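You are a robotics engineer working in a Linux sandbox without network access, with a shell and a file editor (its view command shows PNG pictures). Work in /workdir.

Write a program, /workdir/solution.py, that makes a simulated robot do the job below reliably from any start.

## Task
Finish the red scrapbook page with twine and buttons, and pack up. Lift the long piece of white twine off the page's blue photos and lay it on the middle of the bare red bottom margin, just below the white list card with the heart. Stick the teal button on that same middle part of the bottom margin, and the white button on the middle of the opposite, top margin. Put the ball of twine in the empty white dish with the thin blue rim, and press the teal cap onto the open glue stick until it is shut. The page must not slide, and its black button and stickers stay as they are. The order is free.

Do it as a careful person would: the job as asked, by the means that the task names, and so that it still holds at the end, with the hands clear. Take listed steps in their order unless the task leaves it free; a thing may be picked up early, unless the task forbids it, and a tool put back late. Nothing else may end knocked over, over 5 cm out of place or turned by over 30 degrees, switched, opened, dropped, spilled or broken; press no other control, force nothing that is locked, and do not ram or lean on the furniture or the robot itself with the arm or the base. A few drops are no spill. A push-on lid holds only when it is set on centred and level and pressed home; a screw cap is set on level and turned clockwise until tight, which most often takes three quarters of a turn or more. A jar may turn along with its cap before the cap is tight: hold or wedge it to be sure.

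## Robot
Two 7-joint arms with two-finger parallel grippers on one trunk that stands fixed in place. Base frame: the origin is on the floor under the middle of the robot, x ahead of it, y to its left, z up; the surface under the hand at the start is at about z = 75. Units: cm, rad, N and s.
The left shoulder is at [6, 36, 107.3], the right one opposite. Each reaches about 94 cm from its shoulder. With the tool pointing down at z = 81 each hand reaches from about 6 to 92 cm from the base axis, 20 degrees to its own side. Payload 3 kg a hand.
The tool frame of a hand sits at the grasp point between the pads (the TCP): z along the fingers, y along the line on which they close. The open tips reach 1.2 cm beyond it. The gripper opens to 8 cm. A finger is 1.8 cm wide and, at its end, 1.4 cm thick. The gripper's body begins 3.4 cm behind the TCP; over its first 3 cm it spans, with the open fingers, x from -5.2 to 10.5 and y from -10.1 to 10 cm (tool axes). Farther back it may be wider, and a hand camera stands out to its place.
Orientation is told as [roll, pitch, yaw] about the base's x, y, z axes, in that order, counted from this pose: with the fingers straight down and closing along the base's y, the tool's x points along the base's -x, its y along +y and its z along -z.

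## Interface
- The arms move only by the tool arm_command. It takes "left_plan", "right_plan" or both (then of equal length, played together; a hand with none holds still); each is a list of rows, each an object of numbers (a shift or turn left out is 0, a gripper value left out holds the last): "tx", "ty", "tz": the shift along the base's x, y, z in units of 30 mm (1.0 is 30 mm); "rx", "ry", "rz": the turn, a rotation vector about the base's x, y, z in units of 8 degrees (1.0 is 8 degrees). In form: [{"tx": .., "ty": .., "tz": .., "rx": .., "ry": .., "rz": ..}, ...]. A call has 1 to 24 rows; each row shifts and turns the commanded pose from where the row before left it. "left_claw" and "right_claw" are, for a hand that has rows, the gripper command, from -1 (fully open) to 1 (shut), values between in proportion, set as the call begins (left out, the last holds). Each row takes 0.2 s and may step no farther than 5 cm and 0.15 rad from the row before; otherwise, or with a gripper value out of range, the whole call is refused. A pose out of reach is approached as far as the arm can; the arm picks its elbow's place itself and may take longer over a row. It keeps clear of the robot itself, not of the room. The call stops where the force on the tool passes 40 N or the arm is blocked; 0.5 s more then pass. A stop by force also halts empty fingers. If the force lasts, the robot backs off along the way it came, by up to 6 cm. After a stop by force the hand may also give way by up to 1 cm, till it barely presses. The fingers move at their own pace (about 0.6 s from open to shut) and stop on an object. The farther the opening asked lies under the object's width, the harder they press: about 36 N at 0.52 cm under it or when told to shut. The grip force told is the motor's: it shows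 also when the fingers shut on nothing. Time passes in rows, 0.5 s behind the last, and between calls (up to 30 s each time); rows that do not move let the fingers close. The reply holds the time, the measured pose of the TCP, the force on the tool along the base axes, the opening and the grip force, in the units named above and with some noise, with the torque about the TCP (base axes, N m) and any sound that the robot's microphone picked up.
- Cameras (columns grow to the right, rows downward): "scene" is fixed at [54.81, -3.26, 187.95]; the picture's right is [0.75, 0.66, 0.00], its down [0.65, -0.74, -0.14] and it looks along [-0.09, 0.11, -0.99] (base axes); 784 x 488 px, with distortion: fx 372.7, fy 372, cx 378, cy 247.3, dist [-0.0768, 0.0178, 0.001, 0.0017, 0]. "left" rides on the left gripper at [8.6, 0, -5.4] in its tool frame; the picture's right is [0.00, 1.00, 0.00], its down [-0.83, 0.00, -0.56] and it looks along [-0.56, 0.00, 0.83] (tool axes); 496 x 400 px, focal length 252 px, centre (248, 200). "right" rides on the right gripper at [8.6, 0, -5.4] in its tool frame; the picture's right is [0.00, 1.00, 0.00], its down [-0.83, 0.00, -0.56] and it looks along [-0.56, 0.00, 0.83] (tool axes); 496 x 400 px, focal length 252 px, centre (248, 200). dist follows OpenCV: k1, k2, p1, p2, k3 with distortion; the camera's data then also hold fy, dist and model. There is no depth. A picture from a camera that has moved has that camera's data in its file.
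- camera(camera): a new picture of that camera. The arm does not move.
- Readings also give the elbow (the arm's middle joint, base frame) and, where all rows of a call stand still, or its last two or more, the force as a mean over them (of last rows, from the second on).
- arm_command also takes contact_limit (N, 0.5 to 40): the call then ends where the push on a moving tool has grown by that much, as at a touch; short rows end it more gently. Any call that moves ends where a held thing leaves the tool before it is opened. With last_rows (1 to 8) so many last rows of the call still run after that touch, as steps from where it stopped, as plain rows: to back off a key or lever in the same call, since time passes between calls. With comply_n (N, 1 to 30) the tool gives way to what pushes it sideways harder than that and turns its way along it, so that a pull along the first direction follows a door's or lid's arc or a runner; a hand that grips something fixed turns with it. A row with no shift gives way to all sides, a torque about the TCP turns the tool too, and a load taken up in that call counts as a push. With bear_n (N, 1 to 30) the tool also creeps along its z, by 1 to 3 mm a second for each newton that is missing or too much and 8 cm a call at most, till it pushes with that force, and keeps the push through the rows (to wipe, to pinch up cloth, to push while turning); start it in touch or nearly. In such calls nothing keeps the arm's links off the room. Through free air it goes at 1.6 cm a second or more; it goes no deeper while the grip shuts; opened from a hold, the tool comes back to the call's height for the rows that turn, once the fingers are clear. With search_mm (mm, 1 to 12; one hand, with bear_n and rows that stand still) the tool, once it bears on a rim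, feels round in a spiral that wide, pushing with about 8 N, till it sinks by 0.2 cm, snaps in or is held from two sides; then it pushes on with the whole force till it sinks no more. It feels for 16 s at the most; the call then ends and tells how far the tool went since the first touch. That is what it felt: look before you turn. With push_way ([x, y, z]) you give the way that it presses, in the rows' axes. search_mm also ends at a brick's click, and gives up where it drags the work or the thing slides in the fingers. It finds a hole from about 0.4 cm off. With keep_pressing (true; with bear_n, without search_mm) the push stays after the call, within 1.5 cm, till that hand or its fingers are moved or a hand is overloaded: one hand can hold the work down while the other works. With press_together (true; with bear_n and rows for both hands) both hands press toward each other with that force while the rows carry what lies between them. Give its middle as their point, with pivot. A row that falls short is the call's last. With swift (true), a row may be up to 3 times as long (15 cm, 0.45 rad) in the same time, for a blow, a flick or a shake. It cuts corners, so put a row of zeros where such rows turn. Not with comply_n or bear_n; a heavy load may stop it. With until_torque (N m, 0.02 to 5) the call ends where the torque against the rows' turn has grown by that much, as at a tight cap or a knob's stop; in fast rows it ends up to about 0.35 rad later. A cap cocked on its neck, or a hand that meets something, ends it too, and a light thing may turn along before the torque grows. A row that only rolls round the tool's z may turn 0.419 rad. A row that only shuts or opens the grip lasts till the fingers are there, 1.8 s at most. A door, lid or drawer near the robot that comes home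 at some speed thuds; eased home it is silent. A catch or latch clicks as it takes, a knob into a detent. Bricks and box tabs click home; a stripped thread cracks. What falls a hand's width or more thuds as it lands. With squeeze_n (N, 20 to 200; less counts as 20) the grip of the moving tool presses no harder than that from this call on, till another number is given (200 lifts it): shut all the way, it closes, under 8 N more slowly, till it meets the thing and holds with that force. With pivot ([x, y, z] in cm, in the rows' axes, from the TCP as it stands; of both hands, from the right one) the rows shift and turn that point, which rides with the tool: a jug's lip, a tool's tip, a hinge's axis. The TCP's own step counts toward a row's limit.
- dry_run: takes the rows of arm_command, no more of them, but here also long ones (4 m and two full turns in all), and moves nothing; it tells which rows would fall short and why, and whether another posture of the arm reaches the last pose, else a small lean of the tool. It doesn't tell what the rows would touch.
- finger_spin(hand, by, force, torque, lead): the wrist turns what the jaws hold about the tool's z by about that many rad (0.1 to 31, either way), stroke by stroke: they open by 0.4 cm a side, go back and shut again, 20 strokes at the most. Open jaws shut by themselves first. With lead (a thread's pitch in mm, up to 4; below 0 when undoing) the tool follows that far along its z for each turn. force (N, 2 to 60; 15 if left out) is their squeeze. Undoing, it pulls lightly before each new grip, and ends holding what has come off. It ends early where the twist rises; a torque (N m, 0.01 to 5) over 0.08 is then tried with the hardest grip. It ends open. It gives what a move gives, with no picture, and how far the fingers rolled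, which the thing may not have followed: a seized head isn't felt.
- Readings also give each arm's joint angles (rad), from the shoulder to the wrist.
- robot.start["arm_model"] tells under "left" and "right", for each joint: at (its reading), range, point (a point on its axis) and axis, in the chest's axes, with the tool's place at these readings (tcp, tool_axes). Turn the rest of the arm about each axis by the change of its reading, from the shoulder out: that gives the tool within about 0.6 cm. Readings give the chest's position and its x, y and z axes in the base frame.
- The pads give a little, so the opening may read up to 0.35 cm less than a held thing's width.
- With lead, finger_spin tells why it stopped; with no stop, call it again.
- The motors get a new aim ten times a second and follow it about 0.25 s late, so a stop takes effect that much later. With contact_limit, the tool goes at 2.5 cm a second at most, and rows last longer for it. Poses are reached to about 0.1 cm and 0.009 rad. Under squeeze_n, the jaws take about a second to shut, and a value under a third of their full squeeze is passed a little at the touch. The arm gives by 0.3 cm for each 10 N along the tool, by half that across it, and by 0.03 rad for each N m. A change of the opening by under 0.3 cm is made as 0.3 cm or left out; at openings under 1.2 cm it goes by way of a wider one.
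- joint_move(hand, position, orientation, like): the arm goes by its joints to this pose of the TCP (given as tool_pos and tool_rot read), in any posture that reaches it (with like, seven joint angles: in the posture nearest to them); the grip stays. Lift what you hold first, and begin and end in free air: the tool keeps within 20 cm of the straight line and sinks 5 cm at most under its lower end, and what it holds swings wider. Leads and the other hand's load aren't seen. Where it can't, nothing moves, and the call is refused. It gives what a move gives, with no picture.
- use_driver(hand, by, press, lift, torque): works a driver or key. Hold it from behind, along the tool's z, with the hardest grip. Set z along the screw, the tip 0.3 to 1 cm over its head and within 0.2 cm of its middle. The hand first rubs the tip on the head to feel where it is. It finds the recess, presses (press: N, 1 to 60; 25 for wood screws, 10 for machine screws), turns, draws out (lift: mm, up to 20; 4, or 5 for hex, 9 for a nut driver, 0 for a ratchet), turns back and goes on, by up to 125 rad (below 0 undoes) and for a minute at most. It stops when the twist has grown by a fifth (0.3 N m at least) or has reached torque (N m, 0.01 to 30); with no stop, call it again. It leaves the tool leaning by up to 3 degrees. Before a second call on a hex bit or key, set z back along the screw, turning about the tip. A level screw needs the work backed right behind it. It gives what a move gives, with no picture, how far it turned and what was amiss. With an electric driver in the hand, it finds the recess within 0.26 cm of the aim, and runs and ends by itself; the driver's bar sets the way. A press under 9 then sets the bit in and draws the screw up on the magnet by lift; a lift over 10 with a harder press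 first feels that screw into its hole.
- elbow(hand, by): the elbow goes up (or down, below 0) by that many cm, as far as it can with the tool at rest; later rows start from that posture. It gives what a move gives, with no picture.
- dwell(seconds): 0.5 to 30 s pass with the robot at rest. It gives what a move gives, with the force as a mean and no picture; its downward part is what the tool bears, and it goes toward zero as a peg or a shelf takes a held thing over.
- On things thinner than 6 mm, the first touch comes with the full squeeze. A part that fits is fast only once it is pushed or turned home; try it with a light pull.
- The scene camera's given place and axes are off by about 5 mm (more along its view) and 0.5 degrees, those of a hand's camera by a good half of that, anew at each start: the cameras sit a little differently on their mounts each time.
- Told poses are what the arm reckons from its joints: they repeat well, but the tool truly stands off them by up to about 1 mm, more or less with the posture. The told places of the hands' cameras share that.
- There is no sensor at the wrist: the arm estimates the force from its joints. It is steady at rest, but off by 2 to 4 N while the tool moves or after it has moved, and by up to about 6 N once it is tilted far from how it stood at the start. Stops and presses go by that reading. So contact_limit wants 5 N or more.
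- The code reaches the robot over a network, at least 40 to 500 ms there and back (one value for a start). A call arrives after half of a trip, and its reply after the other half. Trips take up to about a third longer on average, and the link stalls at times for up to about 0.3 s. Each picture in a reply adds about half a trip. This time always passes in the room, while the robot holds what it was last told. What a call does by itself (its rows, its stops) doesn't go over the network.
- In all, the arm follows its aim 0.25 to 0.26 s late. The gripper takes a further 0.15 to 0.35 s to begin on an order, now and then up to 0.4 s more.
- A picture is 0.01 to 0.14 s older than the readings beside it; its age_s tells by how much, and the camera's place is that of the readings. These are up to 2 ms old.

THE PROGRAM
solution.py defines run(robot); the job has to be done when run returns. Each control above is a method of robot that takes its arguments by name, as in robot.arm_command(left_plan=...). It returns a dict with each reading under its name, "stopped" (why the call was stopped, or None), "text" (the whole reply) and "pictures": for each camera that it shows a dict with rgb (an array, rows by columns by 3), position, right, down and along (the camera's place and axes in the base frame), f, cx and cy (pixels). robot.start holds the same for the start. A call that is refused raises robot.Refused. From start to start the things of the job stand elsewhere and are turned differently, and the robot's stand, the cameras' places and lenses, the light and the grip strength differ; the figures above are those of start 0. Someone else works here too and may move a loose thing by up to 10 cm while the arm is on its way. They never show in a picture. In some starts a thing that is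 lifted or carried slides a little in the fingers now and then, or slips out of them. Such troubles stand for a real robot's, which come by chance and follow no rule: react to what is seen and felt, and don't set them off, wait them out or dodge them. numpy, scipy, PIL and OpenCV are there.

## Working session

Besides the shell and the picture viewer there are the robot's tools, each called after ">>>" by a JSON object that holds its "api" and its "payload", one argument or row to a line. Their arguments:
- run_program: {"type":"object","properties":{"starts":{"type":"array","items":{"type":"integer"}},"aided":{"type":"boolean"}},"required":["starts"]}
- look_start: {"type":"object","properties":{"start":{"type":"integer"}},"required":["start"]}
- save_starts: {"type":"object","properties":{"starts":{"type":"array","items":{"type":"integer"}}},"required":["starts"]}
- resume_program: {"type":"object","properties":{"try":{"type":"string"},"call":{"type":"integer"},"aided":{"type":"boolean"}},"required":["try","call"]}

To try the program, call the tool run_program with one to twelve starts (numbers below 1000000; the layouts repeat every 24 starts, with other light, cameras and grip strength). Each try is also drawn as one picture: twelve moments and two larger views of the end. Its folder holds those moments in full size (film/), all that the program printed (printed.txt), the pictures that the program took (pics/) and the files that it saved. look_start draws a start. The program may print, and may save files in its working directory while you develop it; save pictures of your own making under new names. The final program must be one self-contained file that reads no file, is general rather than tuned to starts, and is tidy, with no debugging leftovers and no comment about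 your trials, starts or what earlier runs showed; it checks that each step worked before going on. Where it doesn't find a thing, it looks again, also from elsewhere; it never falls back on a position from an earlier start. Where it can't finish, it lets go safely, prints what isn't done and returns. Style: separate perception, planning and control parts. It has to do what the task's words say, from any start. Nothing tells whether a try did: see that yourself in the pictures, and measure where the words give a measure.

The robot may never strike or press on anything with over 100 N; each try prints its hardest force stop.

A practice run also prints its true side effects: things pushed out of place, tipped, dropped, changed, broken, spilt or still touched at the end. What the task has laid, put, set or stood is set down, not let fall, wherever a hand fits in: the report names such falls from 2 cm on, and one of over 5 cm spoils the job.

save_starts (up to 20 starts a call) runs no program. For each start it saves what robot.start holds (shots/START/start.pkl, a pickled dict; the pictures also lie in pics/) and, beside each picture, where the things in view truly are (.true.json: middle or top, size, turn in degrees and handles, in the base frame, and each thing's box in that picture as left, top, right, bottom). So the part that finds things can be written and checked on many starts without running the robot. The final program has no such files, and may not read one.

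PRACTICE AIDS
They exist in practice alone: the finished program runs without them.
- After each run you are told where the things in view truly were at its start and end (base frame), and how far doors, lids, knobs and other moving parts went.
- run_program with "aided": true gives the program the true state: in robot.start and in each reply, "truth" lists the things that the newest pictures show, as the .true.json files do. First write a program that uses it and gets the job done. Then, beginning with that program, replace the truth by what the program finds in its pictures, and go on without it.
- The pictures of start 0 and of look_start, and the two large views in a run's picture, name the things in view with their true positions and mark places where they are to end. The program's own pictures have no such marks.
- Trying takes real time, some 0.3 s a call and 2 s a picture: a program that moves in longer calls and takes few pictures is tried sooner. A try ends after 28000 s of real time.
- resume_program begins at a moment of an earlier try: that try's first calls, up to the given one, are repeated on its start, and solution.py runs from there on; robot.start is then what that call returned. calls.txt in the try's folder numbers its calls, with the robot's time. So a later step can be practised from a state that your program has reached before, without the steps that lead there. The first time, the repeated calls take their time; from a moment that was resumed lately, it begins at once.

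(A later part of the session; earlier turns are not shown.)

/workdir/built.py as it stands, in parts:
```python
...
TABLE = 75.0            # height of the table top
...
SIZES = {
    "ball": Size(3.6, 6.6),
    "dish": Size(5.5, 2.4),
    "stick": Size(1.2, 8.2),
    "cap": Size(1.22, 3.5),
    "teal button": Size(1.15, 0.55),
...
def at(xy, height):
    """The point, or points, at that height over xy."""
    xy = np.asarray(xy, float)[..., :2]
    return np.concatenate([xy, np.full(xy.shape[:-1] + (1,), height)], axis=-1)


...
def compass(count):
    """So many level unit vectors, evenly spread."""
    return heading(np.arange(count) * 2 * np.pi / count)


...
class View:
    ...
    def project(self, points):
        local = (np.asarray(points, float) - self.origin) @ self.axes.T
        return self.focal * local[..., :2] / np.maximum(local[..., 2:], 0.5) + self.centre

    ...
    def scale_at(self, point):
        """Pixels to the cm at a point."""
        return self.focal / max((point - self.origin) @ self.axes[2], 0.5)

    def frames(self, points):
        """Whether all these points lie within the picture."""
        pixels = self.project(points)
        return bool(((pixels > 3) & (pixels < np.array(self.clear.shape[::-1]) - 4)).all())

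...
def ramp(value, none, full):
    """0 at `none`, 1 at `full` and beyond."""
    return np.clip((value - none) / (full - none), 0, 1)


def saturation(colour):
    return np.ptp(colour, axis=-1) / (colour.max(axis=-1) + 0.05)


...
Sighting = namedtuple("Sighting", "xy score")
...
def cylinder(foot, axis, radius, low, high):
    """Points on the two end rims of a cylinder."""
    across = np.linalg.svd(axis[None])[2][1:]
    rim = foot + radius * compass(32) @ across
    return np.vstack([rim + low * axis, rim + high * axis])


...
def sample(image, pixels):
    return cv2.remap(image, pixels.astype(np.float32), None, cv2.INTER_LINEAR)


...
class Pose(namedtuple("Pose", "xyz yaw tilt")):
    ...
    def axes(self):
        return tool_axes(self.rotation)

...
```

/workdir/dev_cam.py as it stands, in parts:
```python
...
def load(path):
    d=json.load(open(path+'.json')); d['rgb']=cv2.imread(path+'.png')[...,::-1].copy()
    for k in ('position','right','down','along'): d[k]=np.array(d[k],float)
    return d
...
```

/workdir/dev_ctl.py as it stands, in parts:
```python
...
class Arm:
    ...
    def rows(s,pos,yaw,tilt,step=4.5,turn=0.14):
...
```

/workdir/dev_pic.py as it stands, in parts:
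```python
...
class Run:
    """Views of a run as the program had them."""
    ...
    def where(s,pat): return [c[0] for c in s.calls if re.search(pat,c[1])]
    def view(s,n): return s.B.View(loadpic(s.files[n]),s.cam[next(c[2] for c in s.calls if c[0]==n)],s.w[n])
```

View /workdir/view/a.png

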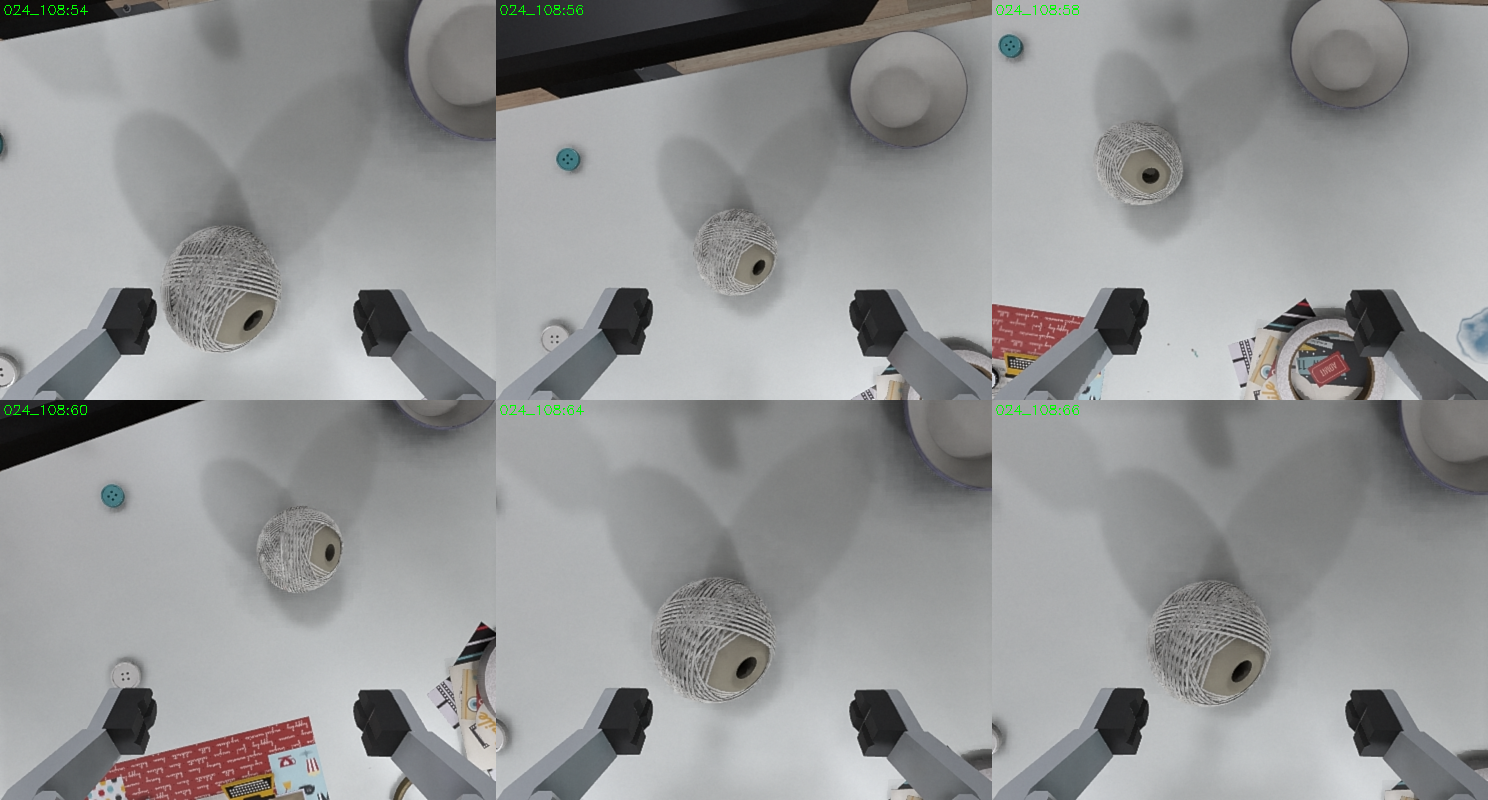

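```bash
cd /workdir && cat > /tmp/ballset.py <<'E'
import sys; sys.path.insert(0,'/workdir')
from dev_pic import *; import built as B, pickle, glob
S=[]
for d in sorted(glob.glob('runs/02[034]_*')):
    if not os.path.exists(d+'/log.txt'): continue
    r=Run(d); ns=r.where('^survey|^pack_ball/(pick_up/)?approach|ball_is_packed')[:22]
    if '108' in d: ns+=[56,58,60]
    for n in ns:
        if 'ball' in r.truth[n]:
            tag=next(c[1] for c in r.calls if c[0]==n); S.append((d[5:],n,tag,r.view(n),r.truth[n]['ball']))
for s in S: s[3].colour=s[3].colour.astype(np.float16)
pickle.dump(S,open('/tmp/ballset.pkl','wb')); print(len(S))
E
python /tmp/ballset.py; cat > /tmp/grain.py <<'E'
import sys; sys.path.insert(0,'/workdir')
import built as B, pickle, numpy as np, cv2
S=pickle.load(open('/tmp/ballset.pkl','rb')); rows=[]
for d,n,tag,v,b in S:
    if not v.frames(B.cylinder(B.at(b,b[2]-3.3),B.UP,3.6,1,6)): continue
    c=v.colour.astype(np.float32); light=np.log(c.mean(-1)+0.03)
    out=[]
    for s0,s1 in ((0.01,1.5),(0.7,2.0)):
        g=cv2.GaussianBlur(np.abs(cv2.GaussianBlur(light,(0,0),s0)-cv2.GaussianBlur(light,(0,0),s1)),(0,0),1.2)
        p=v.project(b); sc=v.scale_at(b); ring=lambda r:B.sample(g,(p+r*sc*B.compass(64))[None])[0]
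        out+=[np.median(g),*np.percentile(ring(3.0),(15,50)),*np.percentile(ring(4.4),(50,85))]
    rows.append((sc,*out))
R=np.array(rows); np.set_printoptions(precision=3,suppress=True,linewidth=200)
for lo,hi in((0,9),(9,12),(12,40)):
    m=(R[:,0]>lo)&(R[:,0]<=hi); print(lo,hi,m.sum()); print(np.percentile(R[m],(0,10,50,90,100),axis=0))
E
python /tmp/grain.py
```

```text
452
0 9 0Traceback (most recent call last):
  File "/tmp/grain.py", line 15, in <module>
    m=(R[:,0]>lo)&(R[:,0]<=hi); print(lo,hi,m.sum()); print(np.percentile(R[m],(0,10,50,90,100),axis=0))
                                                            ~~~~~~~~~~~~~^^^^^^^^^^^^^^^^^^^^^^^^^^^^^^
    return _quantile_unchecked(
        a, q, axis, out, overwrite_input, method, keepdims, weights)
    return _ureduce(a,
                    func=_quantile_ureduce_func,
    ...<5 lines>...
                    overwrite_input=overwrite_input,
                    method=method)
    r = func(a, **kwargs)
    result = _quantile(arr,
                       quantiles=q,
    ...<2 lines>...
                       out=out,
                       weights=wgt)
    slices_having_nans = np.isnan(arr[-1, ...])
                                  ~~~^^^^^^^^^
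IndexError: index -1 is out of bounds for axis 0 with size 0
```

```bash
cd /workdir && sed -i 's/((0,9),(9,12),(12,40))/((0,12),(12,40))/' /tmp/grain.py && python /tmp/grain.py
```

```text
0 12 73
[[ 9.232  0.003  0.007  0.024  0.005  0.006  0.002  0.007  0.018  0.003  0.005]
 [ 9.329  0.004  0.024  0.035  0.006  0.01   0.002  0.015  0.024  0.004  0.008]
 [ 9.484  0.006  0.049  0.079  0.011  0.028  0.004  0.024  0.036  0.008  0.027]
 [11.1    0.01   0.112  0.157  0.022  0.094  0.006  0.038  0.053  0.023  0.072]
 [11.32   0.012  0.171  0.258  0.065  0.225  0.008  0.058  0.08   0.06   0.217]]
12 40 148
[[12.244  0.003  0.011  0.04   0.004  0.005  0.002  0.009  0.024  0.003  0.004]
 [12.527  0.004  0.021  0.053  0.005  0.007  0.002  0.019  0.034  0.003  0.005]
 [15.672  0.006  0.058  0.125  0.009  0.013  0.004  0.032  0.057  0.006  0.009]
 [16.375  0.011  0.168  0.26   0.019  0.028  0.007  0.06   0.096  0.013  0.023]
 [16.605  0.019  0.255  0.339  0.025  0.101  0.012  0.093  0.138  0.018  0.071]]
```

```bash
cd /workdir && cat > /tmp/ball2.py <<'E'
import sys; sys.path.insert(0,'/workdir')
import built as B, pickle, numpy as np, cv2, time
from built import *
def gauss(i,s): return cv2.GaussianBlur(i,(0,0),s)
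def find_ball(view, near, reach, foot=TABLE, P=(0.004,0.014,0.3,0.35)):
    radius, height = SIZES["ball"]
    light = np.log(view.colour.mean(axis=-1) + 0.03)
    grain = gauss(np.abs(gauss(light, 0.7) - gauss(light, 2.0)), 1.0)
    plain = np.median(grain)
    wound = ramp(grain, plain + P[0], 2 * plain + P[1]).astype(np.float32)
    pale = (ramp(saturation(gauss(view.colour,1.0)), 0.3, 0.2) * ramp(gauss(light,2.0), -1.6, -1.1)).astype(np.float32)

    def rings(xy, radii):
        centres = at(xy, foot + height / 2)
        sight = centres - view.origin
        right = np.cross(sight, view.axes[1])
        across = np.stack([right, np.cross(sight, right)], axis=1)
        across /= np.linalg.norm(across, axis=-1, keepdims=True)
        swell = 1 / np.sqrt(1 - np.minimum((radius / np.linalg.norm(sight, axis=-1)) ** 2, 0.5))
        return [view.project(centres[:, None] + r * swell[:, None, None] * (compass(32) @ across)) for r in radii]

    def score(xy):
        core, body, inner, outer = rings(xy, (1.5, 2.5, 3.5-P[2], 3.5+P[3]))
        seen = sample(view.clear, inner) * sample(view.clear, outer)
        outline = (seen * (sample(wound, inner) - sample(wound, outer))).sum(axis=1) / np.maximum(seen.sum(axis=1), 24)
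        within = np.hstack([core, body, inner])
        return outline * ramp(sample(wound * pale, within).mean(axis=1), 0.3, 0.6)

    def grid(middle, half, step):
        return middle + step * np.mgrid[-half:half + 1, -half:half + 1].reshape(2, -1).T

    xy = grid(np.asarray(near), int(reach / 0.4) + 1, 0.4)
    s = score(xy)
    xy = grid(xy[s.argmax()], 10, 0.06)
    s = score(xy)
    w = np.maximum(s - 0.9 * s.max(), 1e-9)
    return [Sighting(w @ xy / w.sum(), s.max())]
if __name__=='__main__':
  S=pickle.load(open('/tmp/ballset.pkl','rb')); R=[]; t=time.time()
  for d,n,tag,v,b in S:
    v.colour=v.colour.astype(np.float32)
    framed=v.frames(B.cylinder(B.at(b,b[2]-3.3),B.UP,3.6,1,6)); foot=75.8 if b[2]>78.8 else 75
    s=(find_ball(v,v.origin[:2],28) if tag.startswith('survey') else find_ball(v,b[:2]+(0.7,-0.5),3,foot))[0]
    R.append((d,n,tag.split('/')[0][:8],framed,s.xy-b[:2],s.score))
  print((time.time()-t)/len(S))
  np.set_printoptions(precision=2,suppress=True,linewidth=200)
  for tag in sorted({r[2] for r in R}):
    ok=[r for r in R if r[2]==tag and np.linalg.norm(r[4])<1]; e=np.array([r[4] for r in ok]); sc=[r[5] for r in ok if r[3]]
    print(tag,len(ok),'bias',e.mean(0),'sd',e.std(0),'max',np.abs(e).max(0),'score',np.percentile(sc,(0,5,25,50,100)))
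    bad=sorted([r for r in R if r[2]==tag and np.linalg.norm(r[4])>=1],key=lambda r:-r[5]); print('  missed',[(r[0],r[1]) for r in bad if r[3]],'false',[(r[0],r[1],round(float(r[5]),2)) for r in bad[:4]])
    print('  low',[(r[0],r[1],round(float(r[5]),2)) for r in sorted([r for r in ok if r[3]],key=lambda r:r[5])[:5]])
  print([(r[1],r[4],round(float(r[5]),2)) for r in R if '108' in r[0] and r[1]>40])
E
python /tmp/ball2.py
```

```text
0.13627196307730885
ball_is_ 41 bias [ 0.52 -0.1 ] sd [0.33 0.31] max [0.83 0.6 ] score [0.35 0.36 0.37 0.39 0.46]
  missed [('024_start115', 43), ('024_start115', 352), ('024_start118', 43), ('024_start118', 206), ('023_start104', 178), ('023_start98', 43), ('023_start98', 169), ('020_start83', 418), ('023_start105', 43), ('023_start106', 43), ('023_start105', 234), ('020_start77', 52), ('023_start106', 220), ('023_start107', 186), ('020_start83', 70), ('023_start107', 43), ('023_start97', 43), ('024_start111', 212), ('020_start89', 807), ('020_start92', 43), ('020_start89', 51), ('024_start111', 44), ('024_start109', 292)] false [('024_start110', 40, 0.63), ('024_start115', 43, 0.5), ('024_start115', 352, 0.48), ('024_start118', 43, 0.47)]
  low [('024_start113', 202, 0.35), ('024_start116', 197, 0.35), ('020_start92', 427, 0.36), ('023_start102', 162, 0.36), ('024_start113', 44, 0.36)]
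pack_bal 96 bias [0.05 0.07] sd [0.27 0.2 ] max [0.87 0.6 ] score [0.47 0.51 0.55 0.59 0.82]
  missed [] false []
  low [('024_start108', 60, 0.47), ('024_start108', 60, 0.47), ('020_start77', 36, 0.5), ('020_start83', 49, 0.51), ('023_start102', 30, 0.51)]
survey 70 bias [ 0.34 -0.07] sd [0.51 0.39] max [0.99 0.91] score [0.44 0.46 0.48 0.5  0.63]
  missed [('023_start102', 7), ('023_start96', 9), ('024_start113', 9), ('024_start111', 15), ('020_start83', 9), ('024_start117', 11), ('023_start101', 11), ('020_start93', 5), ('023_start105', 11), ('023_start96', 11)] false [('024_start118', 7, 0.77), ('023_start99', 7, 0.77), ('023_start105', 7, 0.77), ('024_start111', 7, 0.76)]
  low [('020_start75', 11, 0.44), ('024_start108', 15, 0.45), ('024_start117', 5, 0.46), ('024_start111', 11, 0.46), ('024_start116', 11, 0.46)]
[(48, array([-0.62,  0.89]), 0.31), (54, array([0.16, 0.23]), 0.55), (56, array([-0.51, -0.08]), 0.57), (58, array([0.31, 0.6 ]), 0.56), (60, array([-0.47,  0.04]), 0.47), (64, array([0.07, 0.18]), 0.63), (66, array([0.06, 0.13]), 0.64), (72, array([-0.6 ,  0.94]), 0.46), (78, array([0.05, 0.17]), 0.62), (80, array([0.26, 0.17]), 0.6), (86, array([-0.76,  0.99]), 0.31), (92, array([0.09, 0.22]), 0.63), (56, array([-0.51, -0.08]), 0.57), (58, array([0.31, 0.6 ]), 0.56), (60, array([-0.47,  0.04]), 0.47)]
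```

```bash
cd /workdir && cat > /tmp/ball3.py <<'E'
import sys; sys.path.insert(0,'/workdir')
import built as B, pickle, numpy as np, cv2
from built import *
def gauss(i,s): return cv2.GaussianBlur(i,(0,0),s)
S=pickle.load(open('/tmp/ballset.pkl','rb')); T={(d,n):(v,b) for d,n,t,v,b in S}
cols=[]
for k in [('024_start115',43),('023_start98',43),('020_start77',36),('020_start83',49),('023_start102',7),('023_start96',9),('024_start108',60),('023_start102',30)]:
    v,b=T[k]; c=v.colour.astype(np.float32); light=np.log(c.mean(-1)+0.03); sc=v.scale_at(b); p=v.project(b)
    g=gauss(np.abs(gauss(light,0.7)-gauss(light,2.0)),1.0); pl=np.median(g); w=ramp(g,pl+0.004,2*pl+0.014)
    g2=gauss(np.abs(light-gauss(light,1.0)),0.8); pl=np.median(g2); w2=ramp(g2,pl*1.3,2.5*pl+0.005)
    z=200/(12*sc); M=np.float32([[z,0,100-z*p[0]],[0,z,100-z*p[1]]]); cr=lambda i:cv2.warpAffine(np.float32(i),M,(200,200),flags=cv2.INTER_CUBIC)
    ims=[np.uint8(np.clip(cr(c)[...,::-1]*170,0,255))]+[np.uint8(np.clip(np.dstack([cr(x)]*3)*255,0,255)) for x in (w,w2)]
    ims=[np.ascontiguousarray(i) for i in ims]
    for i in ims:
        for q in compass(24): cv2.circle(i,tuple(np.int32(100+q*3.5*200/12)),1,(0,0,255),-1)
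    cols.append(np.vstack(ims))
cv2.imwrite('view/a.png',np.hstack(cols))
E
python /tmp/ball3.py
```

```text
(no output)
```

View /workdir/view/a.png

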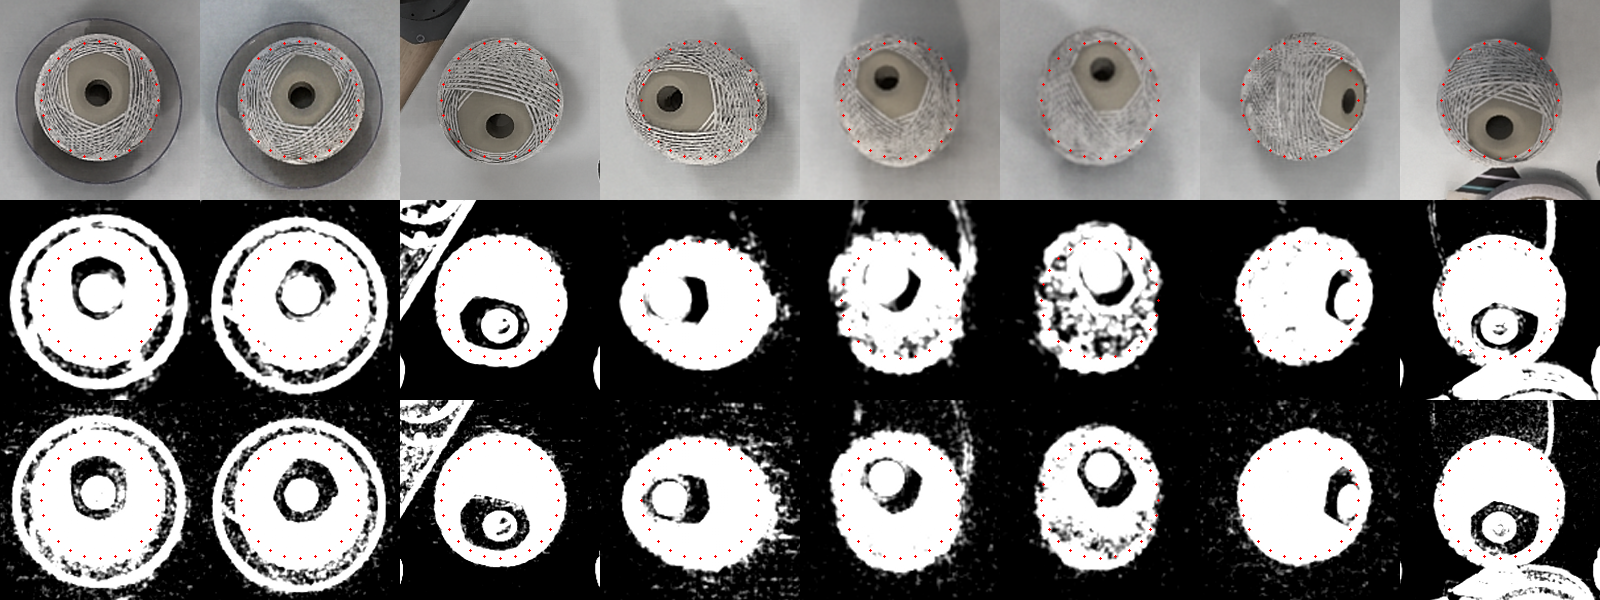

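```bash
cd /workdir && cat > /tmp/ball2.py <<'E'
import sys; sys.path.insert(0,'/workdir')
import built as B, pickle, numpy as np, cv2, time
from built import *
def gauss(i,s): return cv2.GaussianBlur(i,(0,0),s)
def find_ball(view, near, reach, foot=TABLE, P=(3.3,4.2,1.0,0.2,0.13),dbg=None):
    radius, height = SIZES["ball"]
    light = np.log(view.colour.mean(axis=-1) + 0.03)
    grain = gauss(np.abs(light - gauss(light, 1.0)), 1.0)
    grain = np.log(grain / np.median(grain) + 1)
    tinted = ramp(saturation(gauss(view.colour,1.0)), P[4], P[3]).astype(np.float32)

    def rings(xy, radii):
        centres = at(xy, foot + height / 2)
        sight = centres - view.origin
        right = np.cross(sight, view.axes[1])
        across = np.stack([right, np.cross(sight, right)], axis=1)
        across /= np.linalg.norm(across, axis=-1, keepdims=True)
        swell = 1 / np.sqrt(1 - np.minimum((radius / np.linalg.norm(sight, axis=-1)) ** 2, 0.5))
        return [view.project(centres[:, None] + r * swell[:, None, None] * (compass(32) @ across)) for r in radii]

    def score(xy):
        core, body, inner, outer = rings(xy, (1.5, 2.5, P[0], P[1]))
        seen = sample(view.clear, inner) * sample(view.clear, outer)
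        outline = (seen * np.tanh((sample(grain, inner) - sample(grain, outer))/P[2])).sum(axis=1) / np.maximum(seen.sum(axis=1), 24)
        within = np.hstack([core, body, inner])
        f=np.c_[outline,sample(tinted, within).mean(axis=1),np.percentile(sample(gauss(light,1.5),within),25,axis=1),np.percentile(sample(grain,within),40,axis=1),np.percentile(sample(grain,outer),50,axis=1)]
        return outline*ramp(f[:,1],0.5,0.25),f

    def grid(middle, half, step):
        return middle + step * np.mgrid[-half:half + 1, -half:half + 1].reshape(2, -1).T

    xy = grid(np.asarray(near), int(reach / 0.5) + 1, 0.5)
    s,f = score(xy)
    xy = grid(xy[s.argmax()], 10, 0.06)
    s,f = score(xy)
    w = np.maximum(s - 0.9 * s.max(), 1e-9)
    return [Sighting(w @ xy / w.sum(), s.max())],f[s.argmax()]
if __name__=='__main__':
 S=pickle.load(open('/tmp/ballset.pkl','rb'))
 for P in eval(sys.argv[1]):
  R=[]; t=time.time()
  for d,n,tag,v,b in S:
    if len(sys.argv)>2 and not tag.startswith(sys.argv[2]): continue
    v.colour=v.colour.astype(np.float32)
    framed=v.frames(B.cylinder(B.at(b,b[2]-3.3),B.UP,3.6,1,6)); foot=75.8 if b[2]>78.8 else 75
    s,f=(find_ball(v,v.origin[:2],28,75,P) if tag.startswith('survey') else find_ball(v,b[:2]+(0.7,-0.5),3,foot,P)); s=s[0]
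    R.append((d,n,tag.split('/')[0][:8],framed,s.xy-b[:2],s.score,f))
  print('====',P,(time.time()-t)/len(S))
  np.set_printoptions(precision=2,suppress=True,linewidth=200)
  for tag in sorted({r[2] for r in R}):
    ok=[r for r in R if r[2]==tag and np.linalg.norm(r[4])<1 and r[3]]; e=np.array([r[4] for r in ok]); sc=[r[5] for r in ok if r[3]]
    print(tag,len(ok),'bias',e.mean(0),'sd',e.std(0),'max',np.abs(e).max(0),'score',np.percentile(sc,(0,5,25,50,100)))
    bad=sorted([r for r in R if r[2]==tag and np.linalg.norm(r[4])>=1],key=lambda r:-r[5]); print('  missed',[(r[0],r[1]) for r in bad if r[3]][:5])
    if len(sys.argv)<3: print('  true f',*np.percentile([r[6] for r in ok],(0,50,100),axis=0)); [print('  false',r[0],r[1],round(float(r[5]),2),r[6]) for r in bad[:4]]
E
python /tmp/ball2.py "[(3.3,4.2,1.0,0.25,0.15)]"; python /tmp/ball2.py "[(3.4,4.0,1.0,0.25,0.15),(3.5,4.1,1.0,0.25,0.15),(3.5,4.0,2.0,0.25,0.15),(3.6,4.1,0.6,0.25,0.15)]" pack
```

```text
==== (3.3, 4.2, 1.0, 0.25, 0.15) 0.1500373909958696
ball_is_ 64 bias [0.19 0.  ] sd [0.09 0.07] max [0.43 0.24] score [0.47 0.68 0.78 0.92 0.99]
  missed []
  true f [ 0.47  0.   -0.87  1.5   0.86] [ 0.92  0.   -0.46  2.67  1.17] [ 0.99  0.05 -0.2   3.86  1.43]
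pack_bal 96 bias [0.03 0.05] sd [0.09 0.09] max [0.27 0.24] score [0.74 0.84 0.93 0.97 1.  ]
  missed []
  true f [ 0.74  0.   -0.95  1.71  0.47] [ 0.97  0.01 -0.42  2.87  0.72] [ 1.    0.08 -0.19  3.88  0.92]
survey 59 bias [ 0.13 -0.03] sd [0.18 0.16] max [0.54 0.45] score [0.42 0.55 0.79 0.89 0.98]
  missed [('023_start107', 9), ('020_start89', 9)]
  true f [ 0.42  0.   -1.38  1.3   0.67] [ 0.89  0.01 -0.37  2.42  0.84] [ 0.98  0.06 -0.21  3.53  1.77]
  false 024_start117 9 0.95 [ 0.95  0.07 -0.33  0.65  0.74]
  false 020_start93 9 0.94 [ 0.94  0.04 -0.49  1.24  1.17]
  false 023_start104 7 0.9 [ 0.9   0.24 -0.9   3.41  1.91]
  false 020_start77 9 0.9 [ 0.9   0.11 -0.46  1.13  0.95]
==== (3.4, 4.0, 1.0, 0.25, 0.15) 0.010388865935063996
pack_bal 96 bias [-0.03  0.07] sd [0.1  0.08] max [0.3  0.27] score [0.69 0.81 0.89 0.95 0.99]
  missed []
==== (3.5, 4.1, 1.0, 0.25, 0.15) 0.00953595564428684
pack_bal 96 bias [-0.02  0.05] sd [0.09 0.07] max [0.29 0.23] score [0.68 0.79 0.89 0.95 0.99]
  missed []
==== (3.5, 4.0, 2.0, 0.25, 0.15) 0.00950999544785086
pack_bal 96 bias [-0.04  0.07] sd [0.1  0.07] max [0.29 0.25] score [0.4  0.5  0.62 0.73 0.88]
  missed []
==== (3.6, 4.1, 0.6, 0.25, 0.15) 0.008898463924374201
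pack_bal 96 bias [-0.    0.03] sd [0.09 0.06] max [0.27 0.21] score [0.79 0.89 0.96 0.99 1.  ]
  missed []
```

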